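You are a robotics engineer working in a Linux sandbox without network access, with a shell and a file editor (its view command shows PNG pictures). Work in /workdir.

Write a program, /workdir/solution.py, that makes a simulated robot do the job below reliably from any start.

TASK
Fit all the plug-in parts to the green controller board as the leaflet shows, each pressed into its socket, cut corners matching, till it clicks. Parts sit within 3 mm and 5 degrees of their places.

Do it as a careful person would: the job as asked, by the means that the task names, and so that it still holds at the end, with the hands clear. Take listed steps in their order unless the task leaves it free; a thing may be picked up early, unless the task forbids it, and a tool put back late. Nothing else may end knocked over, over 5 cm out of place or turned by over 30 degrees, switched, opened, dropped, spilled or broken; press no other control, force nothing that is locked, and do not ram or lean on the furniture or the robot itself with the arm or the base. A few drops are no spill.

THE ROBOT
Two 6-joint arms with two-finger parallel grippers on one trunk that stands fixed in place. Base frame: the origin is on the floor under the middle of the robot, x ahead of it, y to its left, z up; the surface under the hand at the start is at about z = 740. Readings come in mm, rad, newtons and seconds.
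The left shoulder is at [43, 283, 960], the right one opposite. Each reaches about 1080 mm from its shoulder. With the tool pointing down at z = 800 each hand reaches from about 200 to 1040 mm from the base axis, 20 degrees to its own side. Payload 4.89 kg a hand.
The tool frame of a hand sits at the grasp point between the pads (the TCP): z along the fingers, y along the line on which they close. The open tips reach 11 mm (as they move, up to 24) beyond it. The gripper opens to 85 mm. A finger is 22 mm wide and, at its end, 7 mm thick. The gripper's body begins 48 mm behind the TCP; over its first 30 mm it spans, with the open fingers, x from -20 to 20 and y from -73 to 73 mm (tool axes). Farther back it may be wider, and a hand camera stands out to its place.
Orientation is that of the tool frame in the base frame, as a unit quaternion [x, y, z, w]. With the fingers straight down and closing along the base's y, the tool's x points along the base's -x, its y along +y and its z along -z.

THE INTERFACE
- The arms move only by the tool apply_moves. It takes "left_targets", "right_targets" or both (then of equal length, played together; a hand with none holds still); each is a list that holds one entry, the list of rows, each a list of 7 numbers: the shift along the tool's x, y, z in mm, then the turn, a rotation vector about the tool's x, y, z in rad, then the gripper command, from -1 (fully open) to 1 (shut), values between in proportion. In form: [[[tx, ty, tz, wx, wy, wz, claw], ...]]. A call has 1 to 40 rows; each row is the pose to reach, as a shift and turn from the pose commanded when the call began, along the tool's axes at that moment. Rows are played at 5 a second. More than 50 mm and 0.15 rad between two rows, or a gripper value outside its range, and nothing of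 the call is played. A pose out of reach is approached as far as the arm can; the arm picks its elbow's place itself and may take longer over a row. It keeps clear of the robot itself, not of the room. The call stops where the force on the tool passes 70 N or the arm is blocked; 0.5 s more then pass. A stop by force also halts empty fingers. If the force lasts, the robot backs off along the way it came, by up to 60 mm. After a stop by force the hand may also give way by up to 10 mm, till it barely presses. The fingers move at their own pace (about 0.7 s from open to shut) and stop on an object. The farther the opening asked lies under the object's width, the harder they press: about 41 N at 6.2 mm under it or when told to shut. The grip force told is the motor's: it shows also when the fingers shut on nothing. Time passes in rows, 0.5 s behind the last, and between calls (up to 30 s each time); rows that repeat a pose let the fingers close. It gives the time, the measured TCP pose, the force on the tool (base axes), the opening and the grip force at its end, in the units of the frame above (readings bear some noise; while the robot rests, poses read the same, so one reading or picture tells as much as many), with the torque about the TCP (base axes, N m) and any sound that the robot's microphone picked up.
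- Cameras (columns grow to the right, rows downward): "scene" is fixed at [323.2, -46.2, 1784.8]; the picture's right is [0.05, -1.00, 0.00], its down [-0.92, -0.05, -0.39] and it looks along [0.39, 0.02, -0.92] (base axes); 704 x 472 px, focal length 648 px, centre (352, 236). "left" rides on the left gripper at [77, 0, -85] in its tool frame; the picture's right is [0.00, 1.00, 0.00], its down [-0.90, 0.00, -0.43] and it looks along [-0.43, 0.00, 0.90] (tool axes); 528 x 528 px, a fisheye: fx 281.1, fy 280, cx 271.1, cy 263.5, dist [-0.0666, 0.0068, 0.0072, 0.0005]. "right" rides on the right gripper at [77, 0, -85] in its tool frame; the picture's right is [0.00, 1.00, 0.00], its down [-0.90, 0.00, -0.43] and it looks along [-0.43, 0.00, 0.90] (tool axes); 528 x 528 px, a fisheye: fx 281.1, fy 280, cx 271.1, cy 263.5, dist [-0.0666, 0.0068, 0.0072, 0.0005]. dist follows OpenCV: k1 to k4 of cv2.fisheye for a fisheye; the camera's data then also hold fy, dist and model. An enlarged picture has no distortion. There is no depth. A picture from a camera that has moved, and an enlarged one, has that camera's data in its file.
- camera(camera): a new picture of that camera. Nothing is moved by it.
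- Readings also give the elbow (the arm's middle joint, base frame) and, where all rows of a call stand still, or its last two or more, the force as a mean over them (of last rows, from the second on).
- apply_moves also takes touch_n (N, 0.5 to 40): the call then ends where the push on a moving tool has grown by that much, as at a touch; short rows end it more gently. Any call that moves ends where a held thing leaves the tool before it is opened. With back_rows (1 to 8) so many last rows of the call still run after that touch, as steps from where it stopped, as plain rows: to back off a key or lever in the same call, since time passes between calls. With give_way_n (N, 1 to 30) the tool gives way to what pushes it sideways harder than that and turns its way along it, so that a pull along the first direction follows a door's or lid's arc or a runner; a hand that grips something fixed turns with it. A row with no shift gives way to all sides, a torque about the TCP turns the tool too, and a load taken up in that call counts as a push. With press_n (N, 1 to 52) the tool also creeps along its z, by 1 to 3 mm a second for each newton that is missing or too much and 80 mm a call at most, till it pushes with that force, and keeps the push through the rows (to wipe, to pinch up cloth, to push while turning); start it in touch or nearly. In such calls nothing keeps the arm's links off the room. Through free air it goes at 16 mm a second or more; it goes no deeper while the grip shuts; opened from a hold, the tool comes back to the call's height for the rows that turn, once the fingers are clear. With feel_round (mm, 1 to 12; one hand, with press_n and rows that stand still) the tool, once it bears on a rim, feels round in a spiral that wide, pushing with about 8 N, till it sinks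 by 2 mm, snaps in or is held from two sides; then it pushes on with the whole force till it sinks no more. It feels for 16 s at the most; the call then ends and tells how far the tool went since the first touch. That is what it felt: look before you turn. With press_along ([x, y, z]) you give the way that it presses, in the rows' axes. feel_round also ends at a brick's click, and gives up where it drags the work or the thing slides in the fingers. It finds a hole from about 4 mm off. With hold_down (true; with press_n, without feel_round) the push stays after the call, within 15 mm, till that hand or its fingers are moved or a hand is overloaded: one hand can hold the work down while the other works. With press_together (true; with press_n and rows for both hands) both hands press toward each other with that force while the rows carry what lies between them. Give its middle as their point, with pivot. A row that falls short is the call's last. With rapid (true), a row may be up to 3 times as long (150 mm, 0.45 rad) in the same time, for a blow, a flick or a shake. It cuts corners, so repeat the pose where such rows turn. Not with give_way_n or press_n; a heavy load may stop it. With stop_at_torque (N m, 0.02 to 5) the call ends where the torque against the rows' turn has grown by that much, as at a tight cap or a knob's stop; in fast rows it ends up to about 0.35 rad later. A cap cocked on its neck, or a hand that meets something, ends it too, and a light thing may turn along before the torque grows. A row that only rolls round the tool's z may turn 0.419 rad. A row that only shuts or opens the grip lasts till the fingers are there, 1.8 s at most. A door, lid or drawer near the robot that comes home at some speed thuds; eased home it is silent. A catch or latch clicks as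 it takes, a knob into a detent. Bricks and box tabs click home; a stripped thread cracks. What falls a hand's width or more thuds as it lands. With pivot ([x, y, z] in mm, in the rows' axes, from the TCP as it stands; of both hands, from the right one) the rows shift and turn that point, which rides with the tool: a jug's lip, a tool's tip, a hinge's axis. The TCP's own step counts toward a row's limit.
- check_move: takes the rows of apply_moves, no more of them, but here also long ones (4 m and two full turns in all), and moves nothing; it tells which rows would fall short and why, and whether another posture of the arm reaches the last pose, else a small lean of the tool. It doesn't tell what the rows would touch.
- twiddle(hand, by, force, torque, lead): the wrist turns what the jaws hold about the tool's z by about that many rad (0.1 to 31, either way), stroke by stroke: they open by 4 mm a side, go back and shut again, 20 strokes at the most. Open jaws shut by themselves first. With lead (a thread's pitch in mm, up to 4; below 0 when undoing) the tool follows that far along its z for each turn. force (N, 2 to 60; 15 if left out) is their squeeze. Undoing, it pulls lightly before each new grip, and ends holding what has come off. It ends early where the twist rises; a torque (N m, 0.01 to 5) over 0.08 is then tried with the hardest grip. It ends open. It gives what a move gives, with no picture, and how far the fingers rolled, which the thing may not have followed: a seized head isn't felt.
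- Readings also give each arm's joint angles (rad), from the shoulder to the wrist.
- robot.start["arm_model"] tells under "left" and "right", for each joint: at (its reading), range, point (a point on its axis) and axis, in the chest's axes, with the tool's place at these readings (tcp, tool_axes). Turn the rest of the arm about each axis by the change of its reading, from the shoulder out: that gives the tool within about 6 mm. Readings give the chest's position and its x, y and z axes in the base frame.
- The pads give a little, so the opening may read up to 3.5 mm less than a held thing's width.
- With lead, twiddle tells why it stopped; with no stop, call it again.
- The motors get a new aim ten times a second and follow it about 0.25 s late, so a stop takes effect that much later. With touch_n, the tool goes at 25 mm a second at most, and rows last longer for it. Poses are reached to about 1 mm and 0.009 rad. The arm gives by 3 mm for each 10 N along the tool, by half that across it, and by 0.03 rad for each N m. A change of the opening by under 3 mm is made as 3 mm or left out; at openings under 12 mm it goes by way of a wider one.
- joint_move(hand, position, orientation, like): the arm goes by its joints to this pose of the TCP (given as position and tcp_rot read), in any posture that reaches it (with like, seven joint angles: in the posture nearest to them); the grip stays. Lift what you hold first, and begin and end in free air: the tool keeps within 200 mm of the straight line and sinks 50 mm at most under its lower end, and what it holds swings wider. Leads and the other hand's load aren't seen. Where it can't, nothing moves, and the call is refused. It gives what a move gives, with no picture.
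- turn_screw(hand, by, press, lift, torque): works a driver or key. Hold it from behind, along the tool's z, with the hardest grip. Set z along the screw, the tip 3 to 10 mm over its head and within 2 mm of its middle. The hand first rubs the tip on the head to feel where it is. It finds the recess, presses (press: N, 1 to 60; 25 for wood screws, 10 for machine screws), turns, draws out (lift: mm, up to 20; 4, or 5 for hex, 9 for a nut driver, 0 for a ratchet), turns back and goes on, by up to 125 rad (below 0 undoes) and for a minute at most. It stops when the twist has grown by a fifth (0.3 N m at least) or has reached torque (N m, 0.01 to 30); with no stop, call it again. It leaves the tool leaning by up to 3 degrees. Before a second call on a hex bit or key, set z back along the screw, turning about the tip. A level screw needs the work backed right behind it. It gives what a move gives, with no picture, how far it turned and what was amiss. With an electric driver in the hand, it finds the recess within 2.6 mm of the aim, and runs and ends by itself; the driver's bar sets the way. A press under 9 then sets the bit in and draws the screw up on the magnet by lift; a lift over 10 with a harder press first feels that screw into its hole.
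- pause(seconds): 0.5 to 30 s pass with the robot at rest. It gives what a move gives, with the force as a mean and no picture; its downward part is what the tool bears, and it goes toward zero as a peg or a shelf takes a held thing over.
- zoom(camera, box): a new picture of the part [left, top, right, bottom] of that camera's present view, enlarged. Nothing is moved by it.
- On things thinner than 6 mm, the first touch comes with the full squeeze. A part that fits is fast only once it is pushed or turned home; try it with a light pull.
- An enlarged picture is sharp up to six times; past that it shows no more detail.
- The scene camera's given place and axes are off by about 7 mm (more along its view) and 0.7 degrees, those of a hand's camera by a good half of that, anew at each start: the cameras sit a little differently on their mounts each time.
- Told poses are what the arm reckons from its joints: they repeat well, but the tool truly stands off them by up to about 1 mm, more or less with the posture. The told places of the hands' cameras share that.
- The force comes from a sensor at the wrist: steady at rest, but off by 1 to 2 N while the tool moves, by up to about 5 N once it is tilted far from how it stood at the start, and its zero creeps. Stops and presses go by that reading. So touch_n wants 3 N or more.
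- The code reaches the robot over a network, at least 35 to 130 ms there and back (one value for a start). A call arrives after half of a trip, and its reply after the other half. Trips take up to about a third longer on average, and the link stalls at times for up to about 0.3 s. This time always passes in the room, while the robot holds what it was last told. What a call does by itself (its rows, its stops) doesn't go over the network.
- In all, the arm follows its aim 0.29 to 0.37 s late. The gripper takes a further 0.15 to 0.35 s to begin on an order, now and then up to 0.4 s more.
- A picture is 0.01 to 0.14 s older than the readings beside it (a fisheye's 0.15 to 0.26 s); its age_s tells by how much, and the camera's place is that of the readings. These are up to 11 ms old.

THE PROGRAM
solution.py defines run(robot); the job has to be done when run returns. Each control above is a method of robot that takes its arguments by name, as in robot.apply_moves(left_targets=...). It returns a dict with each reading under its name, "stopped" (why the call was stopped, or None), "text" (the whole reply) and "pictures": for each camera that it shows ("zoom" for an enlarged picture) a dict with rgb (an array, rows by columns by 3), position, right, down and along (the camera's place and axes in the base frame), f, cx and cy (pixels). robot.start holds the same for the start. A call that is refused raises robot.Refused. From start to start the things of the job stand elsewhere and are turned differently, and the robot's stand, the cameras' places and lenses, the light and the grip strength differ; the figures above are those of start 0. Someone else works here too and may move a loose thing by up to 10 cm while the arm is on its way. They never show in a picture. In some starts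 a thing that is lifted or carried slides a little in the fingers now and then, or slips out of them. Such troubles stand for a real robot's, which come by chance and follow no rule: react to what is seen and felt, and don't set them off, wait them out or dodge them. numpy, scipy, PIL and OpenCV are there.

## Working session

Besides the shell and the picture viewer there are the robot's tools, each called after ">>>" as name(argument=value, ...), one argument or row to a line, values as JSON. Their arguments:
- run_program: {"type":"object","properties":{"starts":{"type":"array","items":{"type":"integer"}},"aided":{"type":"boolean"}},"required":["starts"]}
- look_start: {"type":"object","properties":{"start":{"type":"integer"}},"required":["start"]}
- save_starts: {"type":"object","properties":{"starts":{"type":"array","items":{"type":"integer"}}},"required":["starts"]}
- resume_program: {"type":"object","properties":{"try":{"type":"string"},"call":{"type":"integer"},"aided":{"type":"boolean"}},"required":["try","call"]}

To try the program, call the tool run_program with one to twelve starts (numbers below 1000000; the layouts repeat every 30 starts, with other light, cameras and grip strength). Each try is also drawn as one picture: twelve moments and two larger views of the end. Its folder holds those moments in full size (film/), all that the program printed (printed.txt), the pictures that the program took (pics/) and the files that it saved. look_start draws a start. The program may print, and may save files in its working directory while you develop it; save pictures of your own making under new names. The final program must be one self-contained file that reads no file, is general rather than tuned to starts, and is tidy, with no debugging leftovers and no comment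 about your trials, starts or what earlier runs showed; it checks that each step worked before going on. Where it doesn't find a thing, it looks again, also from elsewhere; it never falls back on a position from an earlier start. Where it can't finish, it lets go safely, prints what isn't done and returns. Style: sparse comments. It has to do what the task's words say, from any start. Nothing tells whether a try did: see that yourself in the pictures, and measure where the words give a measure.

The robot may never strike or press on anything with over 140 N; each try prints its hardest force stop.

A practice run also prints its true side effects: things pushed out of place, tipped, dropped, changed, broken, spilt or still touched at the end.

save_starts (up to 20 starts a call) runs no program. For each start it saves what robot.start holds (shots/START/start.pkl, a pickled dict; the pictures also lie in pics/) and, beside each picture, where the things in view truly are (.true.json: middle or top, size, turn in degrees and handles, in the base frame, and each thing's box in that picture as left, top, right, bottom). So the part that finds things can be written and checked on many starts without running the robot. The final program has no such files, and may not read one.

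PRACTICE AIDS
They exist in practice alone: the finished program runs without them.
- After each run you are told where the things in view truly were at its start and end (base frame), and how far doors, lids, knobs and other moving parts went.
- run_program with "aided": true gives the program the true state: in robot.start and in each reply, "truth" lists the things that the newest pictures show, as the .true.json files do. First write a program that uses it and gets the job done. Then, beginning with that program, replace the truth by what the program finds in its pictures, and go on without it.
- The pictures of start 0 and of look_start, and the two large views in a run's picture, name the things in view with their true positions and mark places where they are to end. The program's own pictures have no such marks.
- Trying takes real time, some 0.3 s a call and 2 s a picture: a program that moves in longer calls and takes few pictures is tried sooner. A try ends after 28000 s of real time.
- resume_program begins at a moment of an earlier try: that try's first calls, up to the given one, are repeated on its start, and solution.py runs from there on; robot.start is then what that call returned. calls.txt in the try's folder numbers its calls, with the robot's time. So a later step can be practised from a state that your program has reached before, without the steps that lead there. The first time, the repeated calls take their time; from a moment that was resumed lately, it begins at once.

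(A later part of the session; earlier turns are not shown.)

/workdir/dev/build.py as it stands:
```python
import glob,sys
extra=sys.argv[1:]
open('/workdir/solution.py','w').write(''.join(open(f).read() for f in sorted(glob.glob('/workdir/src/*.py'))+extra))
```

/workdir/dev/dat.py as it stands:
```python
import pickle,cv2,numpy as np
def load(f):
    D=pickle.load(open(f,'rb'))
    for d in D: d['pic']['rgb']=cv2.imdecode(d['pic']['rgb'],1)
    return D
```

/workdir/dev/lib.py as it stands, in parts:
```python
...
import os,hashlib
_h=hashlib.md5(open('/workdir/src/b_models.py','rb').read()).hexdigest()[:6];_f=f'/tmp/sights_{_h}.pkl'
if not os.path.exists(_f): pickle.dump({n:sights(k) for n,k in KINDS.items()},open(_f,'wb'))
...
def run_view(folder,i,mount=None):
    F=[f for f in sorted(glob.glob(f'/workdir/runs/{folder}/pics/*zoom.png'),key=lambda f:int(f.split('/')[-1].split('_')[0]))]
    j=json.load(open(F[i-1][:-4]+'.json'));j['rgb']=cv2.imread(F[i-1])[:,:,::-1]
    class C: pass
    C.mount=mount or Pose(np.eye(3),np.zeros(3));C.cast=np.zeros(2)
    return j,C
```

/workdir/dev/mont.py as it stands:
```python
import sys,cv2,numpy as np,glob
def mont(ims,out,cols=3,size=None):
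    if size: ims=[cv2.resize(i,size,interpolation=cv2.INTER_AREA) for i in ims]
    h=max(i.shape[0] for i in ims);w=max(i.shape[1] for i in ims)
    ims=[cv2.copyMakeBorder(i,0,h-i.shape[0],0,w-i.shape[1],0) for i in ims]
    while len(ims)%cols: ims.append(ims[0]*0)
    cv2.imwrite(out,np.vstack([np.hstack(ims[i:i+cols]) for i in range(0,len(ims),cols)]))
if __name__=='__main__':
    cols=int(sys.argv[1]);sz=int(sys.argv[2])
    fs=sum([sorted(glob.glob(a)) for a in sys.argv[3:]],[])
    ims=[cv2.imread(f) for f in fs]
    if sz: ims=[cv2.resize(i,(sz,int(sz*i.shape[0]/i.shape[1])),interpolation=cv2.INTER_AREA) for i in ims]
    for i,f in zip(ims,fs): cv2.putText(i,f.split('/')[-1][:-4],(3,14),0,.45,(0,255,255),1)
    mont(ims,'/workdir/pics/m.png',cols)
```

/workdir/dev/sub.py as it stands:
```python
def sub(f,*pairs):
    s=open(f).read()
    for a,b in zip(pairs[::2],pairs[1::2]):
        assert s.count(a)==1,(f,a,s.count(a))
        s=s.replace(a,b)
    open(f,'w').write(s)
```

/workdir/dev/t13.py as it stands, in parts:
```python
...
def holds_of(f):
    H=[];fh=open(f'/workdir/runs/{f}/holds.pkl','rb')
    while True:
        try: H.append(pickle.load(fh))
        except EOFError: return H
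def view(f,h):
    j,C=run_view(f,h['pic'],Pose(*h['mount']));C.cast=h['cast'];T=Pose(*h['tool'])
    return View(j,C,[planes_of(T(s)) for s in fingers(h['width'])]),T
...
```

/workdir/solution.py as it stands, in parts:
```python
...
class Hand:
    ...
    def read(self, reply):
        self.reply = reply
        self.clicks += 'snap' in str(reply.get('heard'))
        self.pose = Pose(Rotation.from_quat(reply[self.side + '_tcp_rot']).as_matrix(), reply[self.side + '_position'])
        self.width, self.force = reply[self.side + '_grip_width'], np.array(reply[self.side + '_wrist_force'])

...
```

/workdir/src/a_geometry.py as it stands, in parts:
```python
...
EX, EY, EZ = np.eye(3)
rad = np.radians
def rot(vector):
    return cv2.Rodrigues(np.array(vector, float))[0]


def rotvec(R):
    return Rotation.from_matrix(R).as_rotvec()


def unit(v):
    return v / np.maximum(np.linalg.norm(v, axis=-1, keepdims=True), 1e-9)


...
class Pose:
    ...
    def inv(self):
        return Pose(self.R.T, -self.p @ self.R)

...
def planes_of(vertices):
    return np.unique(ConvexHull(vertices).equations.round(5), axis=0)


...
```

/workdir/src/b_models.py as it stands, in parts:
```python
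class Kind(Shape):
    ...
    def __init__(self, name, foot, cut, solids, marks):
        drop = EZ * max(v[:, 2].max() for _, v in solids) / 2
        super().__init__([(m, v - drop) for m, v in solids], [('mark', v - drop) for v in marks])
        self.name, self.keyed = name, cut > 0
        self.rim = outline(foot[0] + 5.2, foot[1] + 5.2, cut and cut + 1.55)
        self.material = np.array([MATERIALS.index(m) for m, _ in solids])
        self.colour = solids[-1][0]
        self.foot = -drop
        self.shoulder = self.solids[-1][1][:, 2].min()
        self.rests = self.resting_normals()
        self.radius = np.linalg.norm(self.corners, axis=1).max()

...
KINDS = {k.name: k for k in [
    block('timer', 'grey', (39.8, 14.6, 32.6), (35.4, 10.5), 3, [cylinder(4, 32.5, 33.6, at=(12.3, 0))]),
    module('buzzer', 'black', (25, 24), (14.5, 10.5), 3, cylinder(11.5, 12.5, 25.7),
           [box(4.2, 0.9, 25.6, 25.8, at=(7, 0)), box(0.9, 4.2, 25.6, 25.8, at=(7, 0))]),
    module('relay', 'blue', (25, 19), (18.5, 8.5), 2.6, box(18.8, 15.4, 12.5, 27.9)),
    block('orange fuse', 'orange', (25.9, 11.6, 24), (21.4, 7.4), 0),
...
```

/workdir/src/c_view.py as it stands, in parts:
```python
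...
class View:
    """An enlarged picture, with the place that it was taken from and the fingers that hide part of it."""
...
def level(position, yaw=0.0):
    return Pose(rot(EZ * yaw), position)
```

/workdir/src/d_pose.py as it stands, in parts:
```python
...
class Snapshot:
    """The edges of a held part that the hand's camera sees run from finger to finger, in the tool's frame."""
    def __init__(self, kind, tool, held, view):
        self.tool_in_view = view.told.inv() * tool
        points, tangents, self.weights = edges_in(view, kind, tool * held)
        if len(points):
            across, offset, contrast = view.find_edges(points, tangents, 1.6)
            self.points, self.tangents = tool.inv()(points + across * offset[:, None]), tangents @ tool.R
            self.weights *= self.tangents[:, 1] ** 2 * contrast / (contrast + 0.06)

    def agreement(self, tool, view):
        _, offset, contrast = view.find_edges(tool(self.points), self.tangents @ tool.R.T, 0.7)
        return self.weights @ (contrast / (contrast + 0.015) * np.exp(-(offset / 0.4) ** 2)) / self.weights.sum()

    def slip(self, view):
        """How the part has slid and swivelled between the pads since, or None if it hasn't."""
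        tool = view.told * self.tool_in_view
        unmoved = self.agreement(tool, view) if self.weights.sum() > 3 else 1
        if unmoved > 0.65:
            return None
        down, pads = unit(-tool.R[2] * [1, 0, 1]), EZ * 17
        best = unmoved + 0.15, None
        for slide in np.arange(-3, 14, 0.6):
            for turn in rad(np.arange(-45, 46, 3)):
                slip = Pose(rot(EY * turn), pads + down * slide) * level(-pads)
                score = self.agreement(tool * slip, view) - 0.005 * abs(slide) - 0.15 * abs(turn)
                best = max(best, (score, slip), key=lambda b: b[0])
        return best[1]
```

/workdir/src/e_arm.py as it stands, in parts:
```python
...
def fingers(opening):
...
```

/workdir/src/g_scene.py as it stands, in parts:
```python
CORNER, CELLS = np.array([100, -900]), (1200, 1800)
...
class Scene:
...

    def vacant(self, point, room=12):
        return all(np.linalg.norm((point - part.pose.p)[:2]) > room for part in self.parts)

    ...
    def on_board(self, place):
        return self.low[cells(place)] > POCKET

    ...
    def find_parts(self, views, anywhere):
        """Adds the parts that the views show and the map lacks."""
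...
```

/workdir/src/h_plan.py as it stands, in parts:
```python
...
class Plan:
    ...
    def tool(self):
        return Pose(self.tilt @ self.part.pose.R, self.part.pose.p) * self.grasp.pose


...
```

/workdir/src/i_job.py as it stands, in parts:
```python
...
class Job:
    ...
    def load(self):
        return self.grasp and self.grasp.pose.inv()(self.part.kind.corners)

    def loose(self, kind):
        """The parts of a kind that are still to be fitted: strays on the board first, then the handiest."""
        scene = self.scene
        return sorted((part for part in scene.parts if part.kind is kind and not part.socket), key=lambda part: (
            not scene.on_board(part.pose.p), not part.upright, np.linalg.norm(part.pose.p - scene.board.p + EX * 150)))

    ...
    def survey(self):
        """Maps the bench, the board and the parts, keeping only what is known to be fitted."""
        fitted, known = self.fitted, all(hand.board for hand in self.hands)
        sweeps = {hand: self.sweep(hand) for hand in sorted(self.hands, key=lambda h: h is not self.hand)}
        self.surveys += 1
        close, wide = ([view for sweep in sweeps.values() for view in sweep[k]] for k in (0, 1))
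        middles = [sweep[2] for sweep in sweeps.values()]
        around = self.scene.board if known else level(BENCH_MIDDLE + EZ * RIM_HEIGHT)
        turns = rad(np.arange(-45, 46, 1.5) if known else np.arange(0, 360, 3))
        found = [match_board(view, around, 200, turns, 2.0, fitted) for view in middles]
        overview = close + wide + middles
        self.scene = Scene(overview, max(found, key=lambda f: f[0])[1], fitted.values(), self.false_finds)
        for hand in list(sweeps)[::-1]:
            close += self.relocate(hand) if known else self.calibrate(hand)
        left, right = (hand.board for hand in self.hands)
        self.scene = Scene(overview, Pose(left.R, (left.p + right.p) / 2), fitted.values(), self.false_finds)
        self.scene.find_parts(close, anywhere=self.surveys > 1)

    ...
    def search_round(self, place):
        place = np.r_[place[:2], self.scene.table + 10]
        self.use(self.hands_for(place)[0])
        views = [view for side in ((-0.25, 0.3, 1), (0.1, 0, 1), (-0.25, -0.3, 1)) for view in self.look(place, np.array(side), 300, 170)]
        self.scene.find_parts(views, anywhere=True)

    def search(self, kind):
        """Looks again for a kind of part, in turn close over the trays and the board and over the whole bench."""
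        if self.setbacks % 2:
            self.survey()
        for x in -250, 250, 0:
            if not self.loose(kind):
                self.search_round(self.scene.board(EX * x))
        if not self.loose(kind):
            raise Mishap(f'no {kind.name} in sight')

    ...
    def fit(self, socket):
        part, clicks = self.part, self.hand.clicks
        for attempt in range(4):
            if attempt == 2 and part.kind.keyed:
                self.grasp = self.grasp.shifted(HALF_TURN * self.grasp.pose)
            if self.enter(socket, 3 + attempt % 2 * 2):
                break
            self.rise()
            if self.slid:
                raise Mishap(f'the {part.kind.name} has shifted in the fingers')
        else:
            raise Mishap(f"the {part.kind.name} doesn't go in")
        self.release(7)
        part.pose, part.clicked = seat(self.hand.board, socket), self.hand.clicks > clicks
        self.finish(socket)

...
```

View /workdir/pics/a.png

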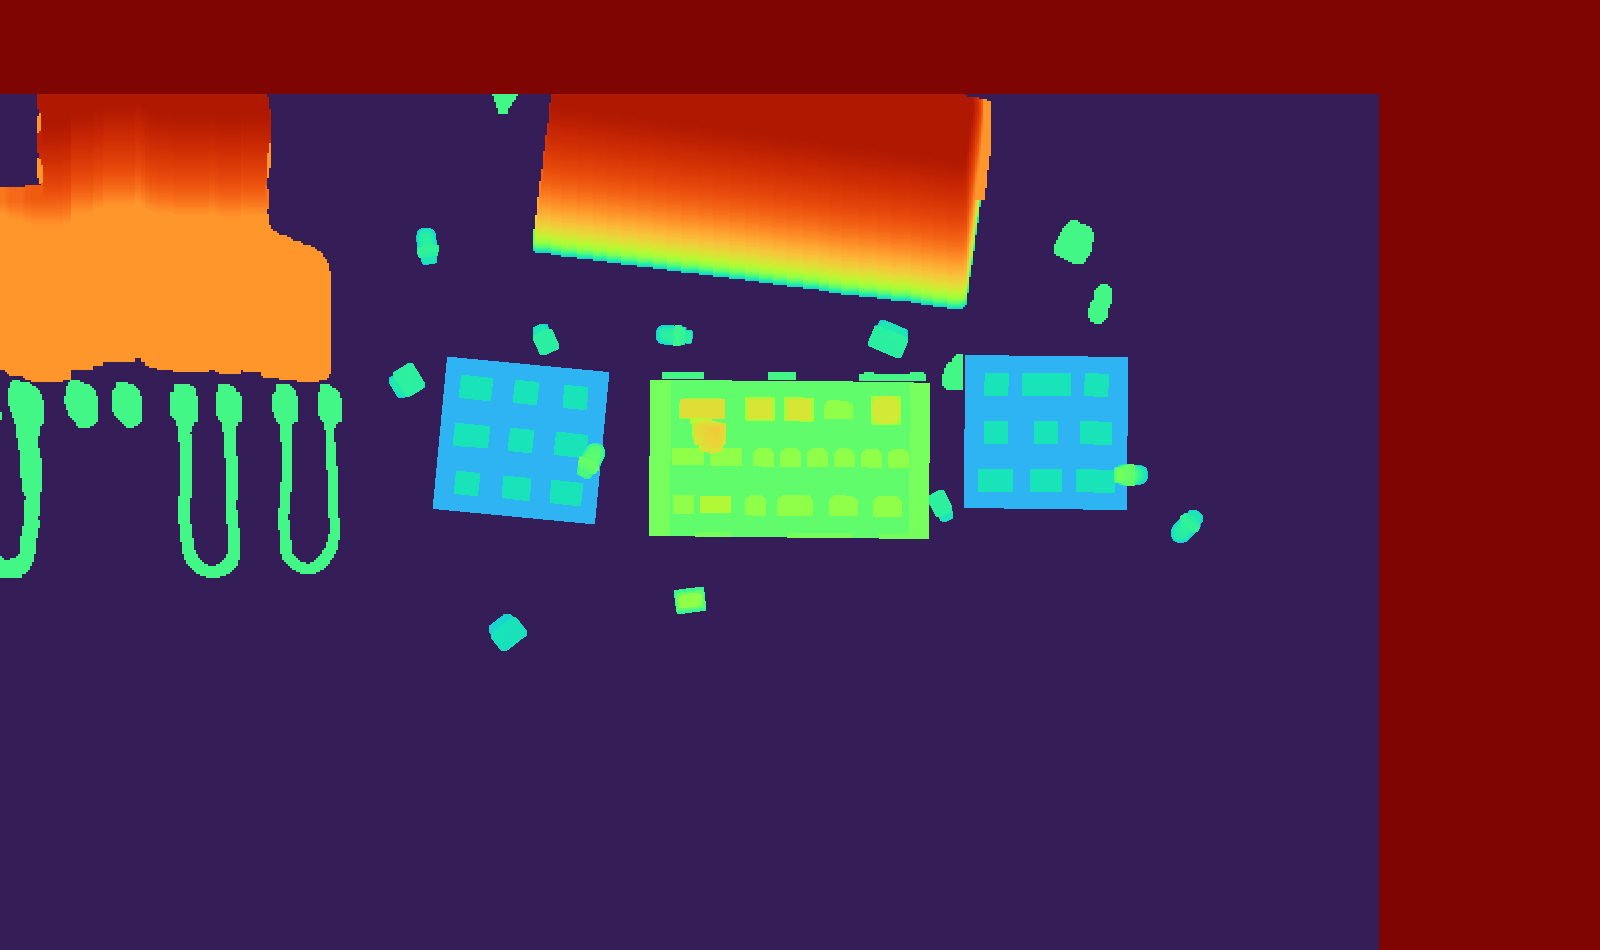

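```bash
cd /workdir; PYTHONPATH=dev python3 - <<'E'
from sub import sub
sub('src/g_scene.py','''    def vacant(self''','''    def unexplained(self):
        """Where the map has something of a part's size that is no known part, the nearest to the board first."""
        blobs = cv2.morphologyEx(self.taken, cv2.MORPH_OPEN, np.ones((11, 11), np.uint8))
        places = cv2.connectedComponentsWithStats(blobs)[3][1:, ::-1] + CORNER
        distance = np.linalg.norm(places - self.board.p[:2], axis=1)
        return [places[k] for k in np.argsort(distance) if distance[k] < 520]

    def vacant(self''')
sub('src/i_job.py',"self.scene.find_parts(close, anywhere=self.surveys > 1)","self.scene.find_parts(close, anywhere=False)",
"self.scene.find_parts(views, anywhere=True)","self.scene.find_parts(views, anywhere=self.scene.on_board(place))",
'''        """Looks again for a kind of part, in turn close over the trays and the board and over the whole bench."""
        if self.setbacks % 2:
            self.survey()
        for x in -250, 250, 0:
            if not self.loose(kind):
                self.search_round(self.scene.board(EX * x))
''','''        """Looks again for a kind of part: close over odd things, the trays and the board, and in turn over the whole bench."""
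        if self.setbacks % 2:
            self.survey()
        places = self.scene.unexplained()
        while places and not self.loose(kind):
            self.search_round(places[0])
            places = [place for place in places if np.linalg.norm(place - places[0]) > 80]
        for x in -250, 250, 0:
            if not self.loose(kind):
                self.search_round(self.scene.board(EX * x))
''')
E
grep -n "anywhere" src/*.py; sed -n 93,146p runs/032_start10/log.txt | cut -c1-170
```

```text
src/g_scene.py:198:    def find_parts(self, views, anywhere):
src/g_scene.py:205:                    if self.vacant(place, 14) and (anywhere or not self.on_board(place)):
src/g_scene.py:210:            if self.vacant(place, 8) and (anywhere or not self.on_board(place)):
src/i_job.py:169:        self.scene.find_parts(close, anywhere=False)
src/i_job.py:179:        self.scene.find_parts(views, anywhere=self.scene.on_board(place))
 454.9 #236 p70 ===== K3
 461.2 #240 p72 examine relay [818.4 302.9 750. ] up [ 0.   1.  -0.2] e0.79 c0.70 2 moved [ 0.5 -1.1  0.3]  err [ 0.4 -1.1 -0. ] tilt 99/99
 461.2 #240 p72 plan left shift [818.4 302.9 750. ] w27.9 f27 gap10 lean13 up cpu 1.8
 468.6 #243 p73   last e0.81 c0.73 [-0.1  0.  -0. ] err [ 0.4 -1.1 -0.1] tilt 99/98
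 473.4 #245 p73   feel False 0.1 [-0.3  0.   0.1]
 475.0 #247 p74   snap w63 true [1.2 0.2 0.1] tilt 98/99
 477.6 #248 p74   took w28.0
 477.6 #249 p75   hold same g0.90 true [ 1.   0.5 -0.4] tilt 98/99 w28.0
 481.8 #252 p76   hold same g0.91 true [1.5 0.3 0.5] tilt 96/97 w28.0
 484.9 #254 p76    ! None stopped in row 6 (left hand): the held thing left the tool; the commanded pose is now the measured one {'touch_n': 3.5}
 484.9 #254 p76   feel True 21.5 [-0.5 -1.1  3.5]
 484.9 #254 p76 RECOVER the relay has slipped out fit e0.81 c0.73 best e0.79 c0.70
 487.1 #256 p76    ! None stopped in row 3 (left hand): the held thing left the tool; the commanded pose is now the measured one {}
 492.8 #262 p79 search cpu 0 lack ['relay']
 543.4 #311 p104   track [-0.5 -0.5  0. ] -0.13 deg share 1.00
 554.0 #316 p105   track [0.3 0.2 0. ] 0.03 deg share 1.00
 554.0 #316 p105 survey cpu 86 17 lack ['relay']
 590.4 #322 p108 search cpu 3 lack []
 597.7 #326 p110 RECOVER the relay is not where it was seen fit e0.31 c-0.30 best e0.46 c-0.25
 604.0 #332 p113 search cpu 3 lack ['relay']
 613.8 #338 p116 search cpu 2 lack []
 621.2 #342 p118 RECOVER the relay is not where it was seen fit e0.33 c0.04 best e0.41 c0.08
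 628.2 #348 p121 search cpu 0 lack []
 639.9 #353 p123 examine relay [492.6 110.5 754.2] up [-0. -0. -1.] e0.79 c0.69 2 moved [-1.   1.3 -0. ] flip err [-0.4  0.5  0.2] tilt 180/180
 639.9 #353 p123 plan right shift [492.6 110.5 754.2] w25.0 f20 gap10 lean50 up cpu 0.8
 644.9 #356 p124   last e0.74 c0.70 [-0.3 -0.4 -0. ] err [-0.7  0.1  0.2] tilt 180/180
 649.6 #358 p124   feel False -0.3 [0.6 0.6 3.6]
 651.4 #360 p125   snap w184 true [-0.6  0.2 -0.5] tilt 180/180
 654.0 #361 p125   took w24.9
 654.0 #362 p126   hold same g0.96 true [-1.2  0.2 -0.4] tilt 180/180 w24.9
 657.9 #364 p127   hold same g0.88 true [-0.   0.5 -0.4] tilt 97/96 w24.9
 662.7 #366 p127   feel True -0.8 [ 0.2 -0.6  2.5]
 670.8 #372 p129 examine relay [563.6 140.2 749.5] up [ 0.   1.  -0.1] e0.79 c0.67 2 moved [-0.4  0.2  0. ]  err [-0.4  0.2  0.5] tilt 96/97
 670.8 #372 p129 plan right stand [563.6 140.2 749.5] w18.8 f16 gap10 lean47 up cpu 0.2
 674.8 #375 p130   last e0.76 c0.75 [-0.3  0.2 -0. ] err [-0.7  0.3  0.5] tilt 96/97
 679.7 #377 p130   feel False -0.1 [-1.4  1.2  3.2]
 681.4 #379 p131   snap w112 true [-0.5 -0.1  0.3] tilt 96/97
 684.2 #380 p131   took w18.8
 684.2 #381 p132   hold same g0.79 true [-0.1 -0.1 -0.1] tilt 96/97 w18.8
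 689.3 #383 p133   hold same g0.66 true [-0.5 -0.2 -0.4] tilt 0/0 w18.8
 694.3 #385 p133   feel True -0.8 [-0.4 -0.1  2.8]
 705.4 #391 p135 examine relay [564.1 140.1 754.2] up [-0.  0.  1.] e0.82 c0.48 2 moved [0.1 0.1 0. ]  err [0.1 0.1 0.2] tilt 0/0
 705.4 #391 p135 plan right fit [564.1 140.1 754.2] w15.4 f20 gap11 lean0 up cpu 0.0
 709.7 #394 p136   last e0.79 c0.48 [-0.3  0.2 -0. ] err [-0.2  0.3  0.2] tilt 0/0
 714.5 #396 p136   feel False 0.2 [ 0.  -0.1 -0.2]
 716.0 #398 p137   snap w77 true [-0.5  0.1  0.2] tilt 1/0
 718.7 #399 p137   took w15.7
 723.0 #401 p138   hold same g0.88 true [-0.1 -0.   0.6] tilt 1/0 w15.7
 723.0 #402 p139   track [ 0.1 -0.2  0. ] -0.01 deg share 0.99
 728.6 #404 p139   feel False -4.9 [1.6 0.3 0.8]
 730.5 #405 p139    ! snap None {'press_n': 20}
 734.5 #408 p139   press 20 [-0.2  0.3 -1.4] [1.1 0.6 3. ]
 734.5 #408 p139   enter True [ 0.   0.3 -6.3]
 740.1 #412 p140   seated True e0.67 c0.43 [-0.1  0.3 -0.1] err [-0.3 -0.   0.2] tilt 0/0
```

```bash
cd /workdir; awk '/===== GREEN 2/,/===== YELLOW 1/' runs/032_start11/log.txt | cut -c1-190 | head -90
```

```text
 869.1 #463 p131 ===== GREEN 2
 881.5 #468 p133 examine green lamp [ 696.2 -286.4  748.4] up [ 0.   1.  -0.1] e0.73 c0.60 2 moved [ 1.2 -0.1  0. ]  err [0.2 0.6 0.4] tilt 94/94
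 881.5 #468 p133 plan right stand [ 696.2 -286.4  748.4] w17.0 f8 gap10 lean39 dn cpu 0.1
 886.4 #471 p134   last e0.77 c0.53 [-1.1  0.5 -0.1] err [-0.9  1.1  0.3] tilt 94/94
 891.2 #473 p134   feel False 0.0 [-0.8  0.8 -1.2]
 892.9 #475 p135   snap w47 true [-0.9 -0.2  1.1] tilt 93/94
 895.5 #476 p135   took w16.8
 895.5 #477 p136   hold same g0.93 true [-0.8 -0.1  1. ] tilt 94/94 w16.8
 899.4 #479 p137   hold same g0.71 true [-0.1 -0.2  1.1] tilt 1/0 w16.8
 904.1 #481 p137   feel True 0.7 [ 2.5 -0.2  2.9]
 908.4 #483 p137 plan right fit [360.  -52.  756.2] w14.6 f20 gap11 lean0 up cpu 0.0
 913.5 #486 p138   last e0.69 c0.49 [-0.8  0.9 -0. ] err [0.2 0.9 0.2] tilt 0/0
 918.3 #488 p138   feel False -0.1 [0.8 0.1 0.1]
 920.2 #490 p139   snap w57 true [-0.1  0.2  0.2] tilt 0/1
 922.8 #491 p139   took w15.3
 925.2 #493 p140   hold same g0.60 true [-0.6  0.2  2.6] tilt 1/0 w14.7
 925.2 #494 p141   track [-0.1 -0.2  0. ] -0.02 deg share 1.00
 930.3 #496 p141   feel True 1.4 [ 0.7 -0.4  0.8]
 942.0 #497 p141   press 12 [1.7 2.2 0.4] [ 0.4 -0.2  0.7]
 942.0 #497 p141   enter False [2.  2.6 1.8]
 945.8 #500 p142   hold same g0.53 true [-0.9  0.1  2.4] tilt 2/0 w14.7
 945.8 #501 p143   track [0.4 0.1 0. ] -0.00 deg share 1.00
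 950.2 #503 p143   feel True 1.9 [0.4 0.3 0.7]
 965.1 #504 p143   press 12 [-1.1  1.9 -0.5] [1.8 0.4 1.6]
 965.1 #504 p143   enter False [-1.   1.9  1.4]
 973.8 #508 p144   hold same g0.50 true [-0.7  0.7  1.8] tilt 5/0 w14.7
 973.8 #509 p145   track [ 0.6 -0.2  0. ] -0.06 deg share 0.95
 978.5 #511 p145   feel True 2.1 [0.5 0.2 1. ]
 994.5 #512 p145   press 12 [-2.3 -8.8 -3.7] [1.1 0.  1.6]
 994.5 #512 p145   enter False [-2.1 -8.9 -1.6]
 997.4 #515 p146   hold same g0.49 true [-3.4  0.2  1. ] tilt 32/0 w14.7
 997.4 #516 p147   track [0.  0.2 0. ] -0.01 deg share 0.94
1002.2 #518 p147   feel True 1.3 [-0.4 -1.4  0.6]
1010.5 #519 p147   press 12 [-0.2  3.9 -4.2] [ 0.4 -1.8  1.5]
1010.5 #519 p147   enter False [ 0.5  3.8 -2.9]
1012.9 #520 p147 RECOVER the green lamp doesn't go in fit e0.69 c0.49 best e0.73 c0.60
1015.4 #523 p148   hold MOVED g0.47 -> g0.70 [0.3 0.  4.8] 3 true [-2.5 -0.4  1.5] tilt 30/0 w14.7
1015.4 #523 p148   snap w50 true [-2.8 -0.4 -3.3] tilt 30/3
1018.1 #525 p149   hold MOVED g0.28 -> g0.55 [-5.6  0.  -1.1] -30 true [-3.7 -0.1 -3.3] tilt 33/0 w14.7
1018.1 #525 p149   snap w49 true [ 1.9 -0.1 -2.2] tilt 33/30
1020.6 #527 p150   hold same g0.95 true [ 2.2 -0.7 -2.6] tilt 3/0 w14.7
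1026.2 #529 p150   feel True -3.8 [-1.7  0.4  0.9]
1036.3 #535 p152 examine green lamp [365.1 -40.6 756.2] up [-0.  0.  1.] e0.69 c0.51 2 moved [ 1.1 -0.6  0. ] flip err [0.1 0.4 0.2] tilt 0/0
1036.3 #535 p152 plan right fit [365.1 -40.6 756.2] w14.6 f20 gap11 lean0 dn cpu 0.0
1047.2 #539 p153   last e0.67 c0.52 [-0.6  0.1 -0. ] err [-0.5  0.5  0.2] tilt 0/0
1052.0 #541 p153   feel False -0.2 [-0.4  0.1  0.5]
1053.5 #543 p154   snap w57 true [-0.5  0.3  0.2] tilt 0/0
1056.2 #544 p154   took w15.3
1062.9 #547 p155   hold MOVED g0.50 -> g0.66 [-0.3  0.   0. ] -3 true [-1.1  0.5  3.9] tilt 0/0 w14.7
1062.9 #547 p155   snap w55 true [-0.7  0.5  3.9] tilt 0/3
1062.9 #548 p156   track [-0.1  0.2  0. ] -0.01 deg share 0.96
1067.6 #550 p156   feel True 2.3 [-0.4 -0.5  0.4]
1074.7 #551 p156   press 12 [-1.9 -0.2  0.7] [ 1.7 -1.1  1.6]
1074.7 #551 p156   enter False [-1.7 -0.5  3. ]
1076.3 #552 p156 RECOVER the green lamp has shifted in the fingers fit e0.67 c0.52 best e0.69 c0.51
1077.4 #554 p157   hold MOVED g0.62 -> g0.87 [ 0.   0.  -0.6] 0 true [-0.4 -0.3  3.5] tilt 1/1 w14.7
1077.4 #554 p157   snap w55 true [-0.4 -0.3  4.1] tilt 1/1
1080.0 #556 p158   hold same g0.85 true [-0.3  0.   4. ] tilt 0/0 w14.7
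1084.1 #558 p158   feel True 3.4 [-0.5 -0.5  1.2]
1093.6 #564 p160 examine green lamp [428.4  16.4 756.2] up [-0. -0.  1.] e0.66 c0.53 2 moved [0.4 0.4 0. ]  err [0.4 0.4 0.2] tilt 0/0
1093.6 #564 p160 plan right fit [428.4  16.4 756.2] w14.6 f20 gap11 lean0 up cpu 0.0
1104.5 #568 p161   last e0.67 c0.55 [-0.6  0.1 -0. ] err [-0.2  0.5  0.2] tilt 0/0
1109.3 #570 p161   feel False 0.5 [-0.2  0.2  0.9]
1111.1 #572 p162   snap w57 true [-0.5 -0.   0.2] tilt 0/0
1113.7 #573 p162   took w14.7
1115.7 #575 p163   hold same g0.93 true [-0.3  0.3  0.2] tilt 1/0 w14.7
1115.7 #576 p164   track [-0.9  0.   0. ] 0.05 deg share 1.00
1121.1 #578 p164   feel False -4.9 [ 2.9 -0.5  2.9]
1124.9 #580 p164    ! snap None {'press_n': 30}
1128.9 #583 p164   press 20 [ 0.1  0.  -1.3] [4.2 0.6 3.2]
1128.9 #583 p164   enter True [ 0.4 -0.  -6.2]
1133.9 #586 p165   seated True e0.64 c0.59 [ 0.3  0.  -0. ] err [-0.4  0.3  0.2] tilt 0/0
1133.9 #586 p165 ===== YELLOW 1
```

```bash
cd /workdir/dev; cat t13.py; cat > t21.py <<'E'
from lib import *
def holds(f):
    F=open(f'/workdir/runs/{f}/holds.pkl','rb');H=[]
    while True:
        try: H.append(pickle.load(F))
        except EOFError: return H
if __name__=='__main__':
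  for h in holds('032_start11'):
    if 895<h['t']<1120:
        P=Pose(*h['tool'])*Pose(*h['held']);T=h['truth'];print(round(h['t']),h['pic'],'yaw %.1f'%np.degrees(np.arctan2(P.R[1,0],P.R[0,0])),T['yaw'],T['tilt'],P.p-T['centre'])
  ims=[cv2.resize(run_view('032_start11',i)[0]['rgb'][:,:,::-1],(400,400)) for i in (138,139,140,141,153,154,155,156,161,162,163,164)]
  mont(ims,'../pics/a.png',4)
E
python3 t21.py
```

```text
from lib import *
def holds_of(f):
    H=[];fh=open(f'/workdir/runs/{f}/holds.pkl','rb')
    while True:
        try: H.append(pickle.load(fh))
        except EOFError: return H
def view(f,h):
    j,C=run_view(f,h['pic'],Pose(*h['mount']));C.cast=h['cast'];T=Pose(*h['tool'])
    return View(j,C,[planes_of(T(s)) for s in fingers(h['width'])]),T
if __name__=='__main__':
  A=[];B=[];ims=[]
  for f in sys.argv[1:]:
    H=holds_of(f)
    for a,b in zip(H,H[1:]):
        if b['pic']!=a['pic']+1: continue
        k=KINDS[a['kind']];(va,Ta),(vb,Tb)=view(f,a),view(f,b);held=Pose(*a['held'])
        S=Snapshot(k,Ta,held,va);Tb=vb.told*S.tool_in_view;g=S.agreement(Tb,vb);t=time.time();r=S.slip(vb);t=time.time()-t
        fake=[S.agreement(Tb*level(EZ*d),vb) for d in (1.5,3,6)]
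        A.append(g);B.append(fake)
        if g<0.5: print(f[-6:],a['pic'],k.name,'w%.0f g%.2f'%(S.weights.sum(),g),np.round(fake,2),r and (r(held.p)-held.p,np.degrees(rotvec(r.R))[1].round()),'%.1f'%t);ims+=[overlay(va,k,Ta*held),overlay(vb,k,Tb*held)]
  print(len(A),np.percentile(A,[0,5,25,50,75]),np.percentile(B,[50,90,100],axis=0))
  if ims: mont(ims[:24],"../pics/m.png",6)
896 136 yaw -131.5 -132.0 94 [-0.87  0.96  0.28]
899 137 yaw -135.3 -136.0 1 [ 0.73 -0.48  0.77]
925 140 yaw -90.2 -76.0 1 [-0.23  0.58  2.6 ]
946 142 yaw -90.0 -77.0 2 [-0.07  0.91  2.39]
974 144 yaw -90.0 102.0 5 [ 0.67 -0.75  1.79]
997 146 yaw -90.2 102.0 32 [ 0.2  -3.45  0.99]
1015 148 yaw -90.5 101.0 30 [-0.44 -2.48  1.49]
1018 149 yaw -90.2 102.0 33 [-0.1  -3.49 -3.48]
1021 150 yaw -89.9 100.0 3 [-0.66  0.78 -3.36]
1063 155 yaw -89.8 -75.0 0 [ 0.5  -1.09  3.93]
1077 157 yaw -90.5 -77.0 1 [-0.35 -0.21  3.56]
1080 158 yaw -90.2 -77.0 0 [ 0.03 -0.08  4.05]
1116 163 yaw -90.1 -90.0 1 [-0.33  0.25  0.22]
```

View /workdir/pics/a.png

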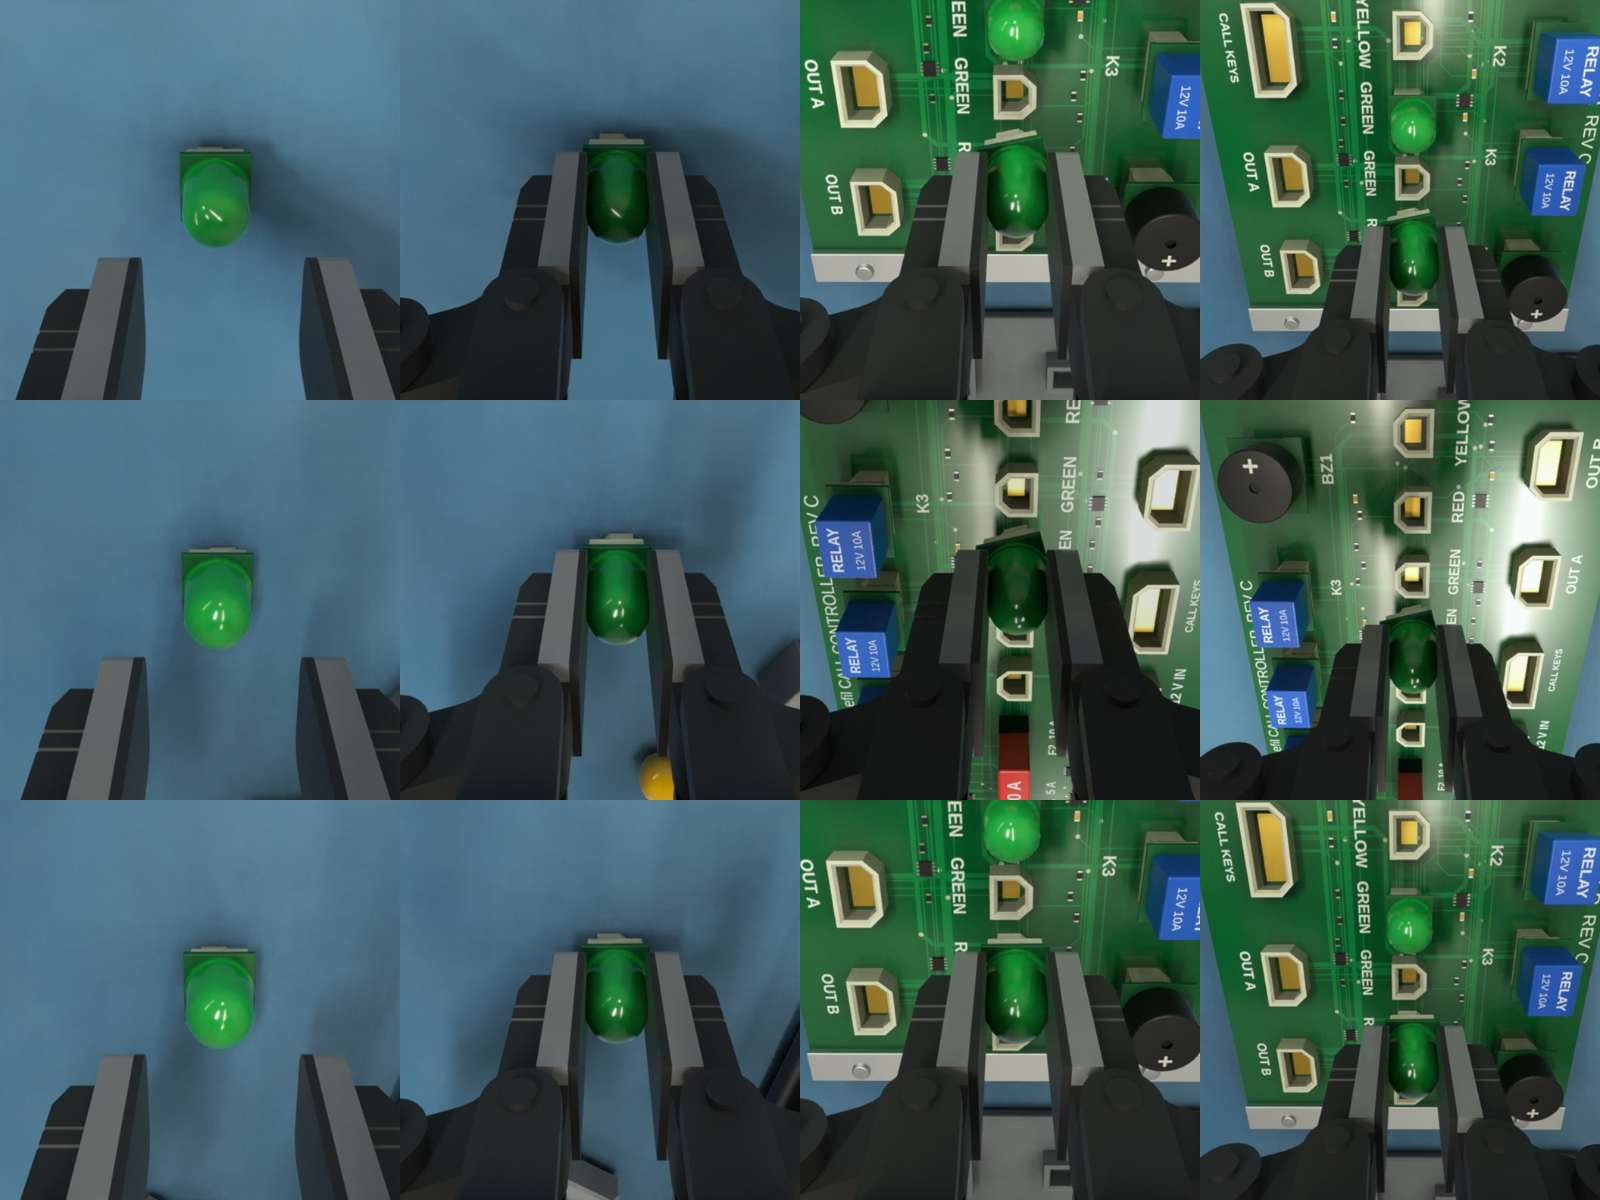

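```bash
cd /workdir; export OMP_NUM_THREADS=1 OPENBLAS_NUM_THREADS=1; PYTHONPATH=dev python3 - <<'E'
from sub import sub
sub('src/d_pose.py','''        self.tool_in_view = view.told.inv() * tool
''','''        self.kind, self.held, self.tool_in_view = kind, held, view.told.inv() * tool
''','''        """How the part has slid and swivelled between the pads since, or None if it hasn't."""''','''        """How the part has since slid and swivelled, or spun if it is round, between the pads; None if it hasn't."""''',
'''        down, pads = unit(-tool.R[2] * [1, 0, 1]), EZ * 17
        best = unmoved + 0.15, None
        for slide in np.arange(-3, 14, 0.6):
            for turn in rad(np.arange(-45, 46, 3)):
                slip = Pose(rot(EY * turn), pads + down * slide) * level(-pads)
                score = self.agreement(tool * slip, view) - 0.005 * abs(slide) - 0.15 * abs(turn)
                best = max(best, (score, slip), key=lambda b: b[0])
''','''        down = unit(-tool.R[2] * [1, 0, 1])
        hinges = [(EZ * 17, EY), (self.held.p, self.held.R[:, 2])][:1 + self.kind.round]
        best = unmoved + 0.15, None
        for (point, axis), slide, turn in product(hinges, np.arange(-3, 14, 0.6), rad(np.arange(-45, 46, 3))):
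            slip = Pose(rot(axis * turn), point + down * slide) * level(-point)
            score = self.agreement(tool * slip, view) - 0.005 * abs(slide) - 0.15 * abs(turn)
            best = max(best, (score, slip), key=lambda b: b[0])
''')
sub('src/b_models.py','''        self.colour = solids[-1][0]
''','''        self.colour, self.round = solids[-1][0], len(solids[-1][1]) > 8
''')
sub('src/i_job.py','''        for attempt in range(4):
            if attempt == 2 and part.kind.keyed:''','''        for attempt in range(4 if self.setbacks else 2):
            if attempt == 2 and part.kind.keyed:''')
E
cd dev; cat > t22.py <<'E'
from t13 import *
for f in sorted(x.split('/')[-1] for x in glob.glob('/workdir/runs/03[012]_*')):
    H=holds_of(f);last=None
    for h in H:
        k=KINDS[h['kind']]
        if not k.round or not h['truth'] or h['ref']==last: continue
        vb,Tb=view(f,h);held=Pose(*h['held']);P=Tb*held;T=h['truth']
        dy=(T['yaw']-np.degrees(np.arctan2(P.R[1,0],P.R[0,0]))+90)%180-90;d=np.array(T['centre'])-P.p
        j,C=run_view(f,h['ref'],Pose(*h['mount']));C.cast=h['cast'];va=View(j,C)
        # tool pose at the reference: same zoom box is assumed
        Ta=va.told*vb.told.inv()*Tb;va.screens=[planes_of(Ta(s)) for s in fingers(h['width'])]
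        S=Snapshot(k,Ta,held,va);g=S.agreement(Tb,vb);r=S.slip(vb)
        if r or np.linalg.norm(d)>2 or (abs(dy)>5 and T['tilt']<10):
            last=h['ref'];print(f,h['pic'],k.name,'tilt',T['tilt'],'true',d,'%.0f'%dy,'g%.2f'%g,r and ('found',(Tb*r*held).p-P.p,np.degrees(Tb.R@rotvec(r.R)).round(),'g%.2f'%S.agreement(Tb*r,vb)),flush=True)
E
python3 t22.py
```

```text
030_start5 189 yellow lamp tilt 0 true [ 0.43  0.03 -1.49] 12 g0.54 ('found', array([-0. ,  0. , -0.6]), array([ 0.,  0., 12.]), 'g0.80')
030_start5 218 red lamp tilt 1 true [ 0.63 -0.36 -1.01] 0 g0.53 ('found', array([ 0.05,  0.08, -1.58]), array([-3.,  2., -0.]), 'g0.80')
030_start6 149 green lamp tilt 1 true [-1.72 -1.5   0.79] 0 g0.33 ('found', array([-0. ,  0. ,  0.6]), array([0., 0., 0.]), 'g0.69')
030_start6 150 green lamp tilt 1 true [-1.22 -1.66  0.46] -0 g0.94 None
030_start6 204 red lamp tilt 0 true [0.84 0.04 0.08] -0 g0.60 ('found', array([-0.  , -0.02, -0.91]), array([ 3.,  0., -0.]), 'g0.79')
030_start6 205 red lamp tilt 3 true [ 0.58 -0.4   2.02] -1 g0.95 None
030_start6 222 red lamp tilt 1 true [-0.22 -1.29 -1.74] 0 g0.72 None
030_start7 157 green lamp tilt 0 true [ 0.09  0.34 -0.64] 1 g0.64 ('found', array([-0. , -0. , -0.6]), array([0., 0., 0.]), 'g0.82')
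030_start7 171 green lamp tilt 93 true [ 1.36 -1.55  0.11] -2 g0.93 None
030_start7 212 red lamp tilt 0 true [-0.01 -0.26 -1.07] 1 g0.46 ('found', array([ 0.14, -0.07, -2.27]), array([1., 3., 0.]), 'g0.68')
030_start8 193 red lamp tilt 1 true [ 0.13  0.18 -1.05] 0 g0.62 ('found', array([-0. ,  0. , -0.6]), array([ 0.,  0., -3.]), 'g0.79')
031_start30 200 green lamp tilt 1 true [ 0.1   0.4  -1.89] 1 g0.56 ('found', array([ 0.02, -0.07, -1.49]), array([3., 1., 0.]), 'g0.75')
031_start30 243 yellow lamp tilt 49 true [-0.35  0.94 -1.85] 2 g0.88 None
031_start30 280 red lamp tilt 95 true [ 0.01  1.45 -2.76] 0 g0.26 ('found', array([-0.13,  0.33, -1.9 ]), array([ 3.,  1., -0.]), 'g0.86')
031_start30 281 red lamp tilt 2 true [-0.   -0.19 -2.04] -0 g0.81 None
031_start30 293 red lamp tilt 0 true [ 0.73 -0.14 -2.35] -0 g0.88 None
031_start31 197 yellow lamp tilt 95 true [ 0.5   1.32 -2.72] -1 g0.91 None
031_start31 199 yellow lamp tilt 97 true [-0.13  1.16 -2.7 ] -0 g0.90 None
031_start31 248 red lamp tilt 94 true [ 4.02  1.11 -2.43] 0 g0.65 None
031_start31 254 red lamp tilt 0 true [ 0.07  0.88 -2.76] 11 g0.52 ('found', array([ 0. ,  0. , -1.2]), array([-0., -0.,  9.]), 'g0.78')
031_start31 256 red lamp tilt 3 true [0.23 0.59 0.53] 9 g0.57 ('found', array([ 0.  ,  0.44, -0.  ]), array([ 3., -0., -0.]), 'g0.87')
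031_start31 257 red lamp tilt 1 true [-0.23 -0.02  0.21] 9 g0.87 None
031_start32 205 yellow lamp tilt 103 true [-1.45  1.15 -1.92] 0 g0.71 None
031_start32 250 red lamp tilt 94 true [0.19 2.34 0.53] 1 g0.89 None
031_start32 261 red lamp tilt 94 true [ 1.61  0.73 -1.08] -0 g0.84 None
031_start9 206 yellow lamp tilt 0 true [-0.13 -0.05 -2.1 ] 0 g0.86 None
031_start9 259 red lamp tilt 93 true [-2.12  0.36 -0.67] 0 g0.92 None
031_start9 286 red lamp tilt 0 true [-1.17  0.22 -1.92] 1 g0.82 None
032_start10 239 red lamp tilt 2 true [ 0.55 -2.08 -1.24] 0 g0.28 ('found', array([ 0.01, -0.  ,  2.4 ]), array([0., 0., 0.]), 'g0.82')
032_start10 240 red lamp tilt 95 true [ 0.24  3.8  -1.56] -0 g0.56 ('found', array([ 0.  , -0.32, -0.41]), array([-3., -0., -0.]), 'g0.82')
032_start10 241 red lamp tilt 98 true [ 0.49  4.18 -0.94] 0 g0.97 None
032_start11 121 green lamp tilt 94 true [ 1.41  1.63 -1.16] -1 g0.87 None
032_start11 140 green lamp tilt 1 true [ 0.23 -0.58 -2.6 ] 14 g0.59 ('found', array([-0. ,  0. , -2.4]), array([ 0., -0., 12.]), 'g0.89')
032_start11 149 green lamp tilt 33 true [0.1  3.49 3.48] 12 g0.28 ('found', array([0.02, 5.53, 1.35]), array([30., -0., -0.]), 'g0.57')
032_start11 150 green lamp tilt 3 true [ 0.66 -0.78  3.36] 10 g0.95 None
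032_start11 155 green lamp tilt 0 true [-0.5   1.09 -3.93] 15 g0.51 ('found', array([ 0.01,  0.  , -3.  ]), array([-0., -0., 15.]), 'g0.80')
032_start11 157 green lamp tilt 1 true [ 0.35  0.21 -3.56] 14 g0.61 ('found', array([-0.01,  0.  ,  0.6 ]), array([0., 0., 0.]), 'g0.84')
032_start11 158 green lamp tilt 0 true [-0.03  0.08 -4.05] 13 g0.86 None
032_start11 186 yellow lamp tilt 2 true [-0.07 -1.18 -1.12] -0 g0.57 ('found', array([ 0.  , -0.01, -0.87]), array([3., 0., 0.]), 'g0.77')
032_start11 200 red lamp tilt 1 true [-0.08 -0.19 -0.26] -0 g0.60 ('found', array([ 0.01, -0.02, -0.92]), array([3., 0., 0.]), 'g0.76')
032_start11 203 red lamp tilt 0 true [-0.9  -1.59 -0.9 ] 1 g0.89 None
032_start12 197 red lamp tilt 94 true [-0.01  2.25 -0.05] 2 g0.91 None
032_start12 204 red lamp tilt 0 true [ 0.03 -0.07 -1.1 ] -10 g0.56 ('found', array([-0. ,  0. , -0.6]), array([-0., -0., -9.]), 'g0.89')
032_start12 208 red lamp tilt 2 true [-0.33 -0.39 -0.63] -7 g0.82 None
```

```bash
cd /workdir; python3 dev/build.py dev/x_debug.py; python3 -c "import ast;ast.parse(open('solution.py').read())"
```

```text
(no output)
```

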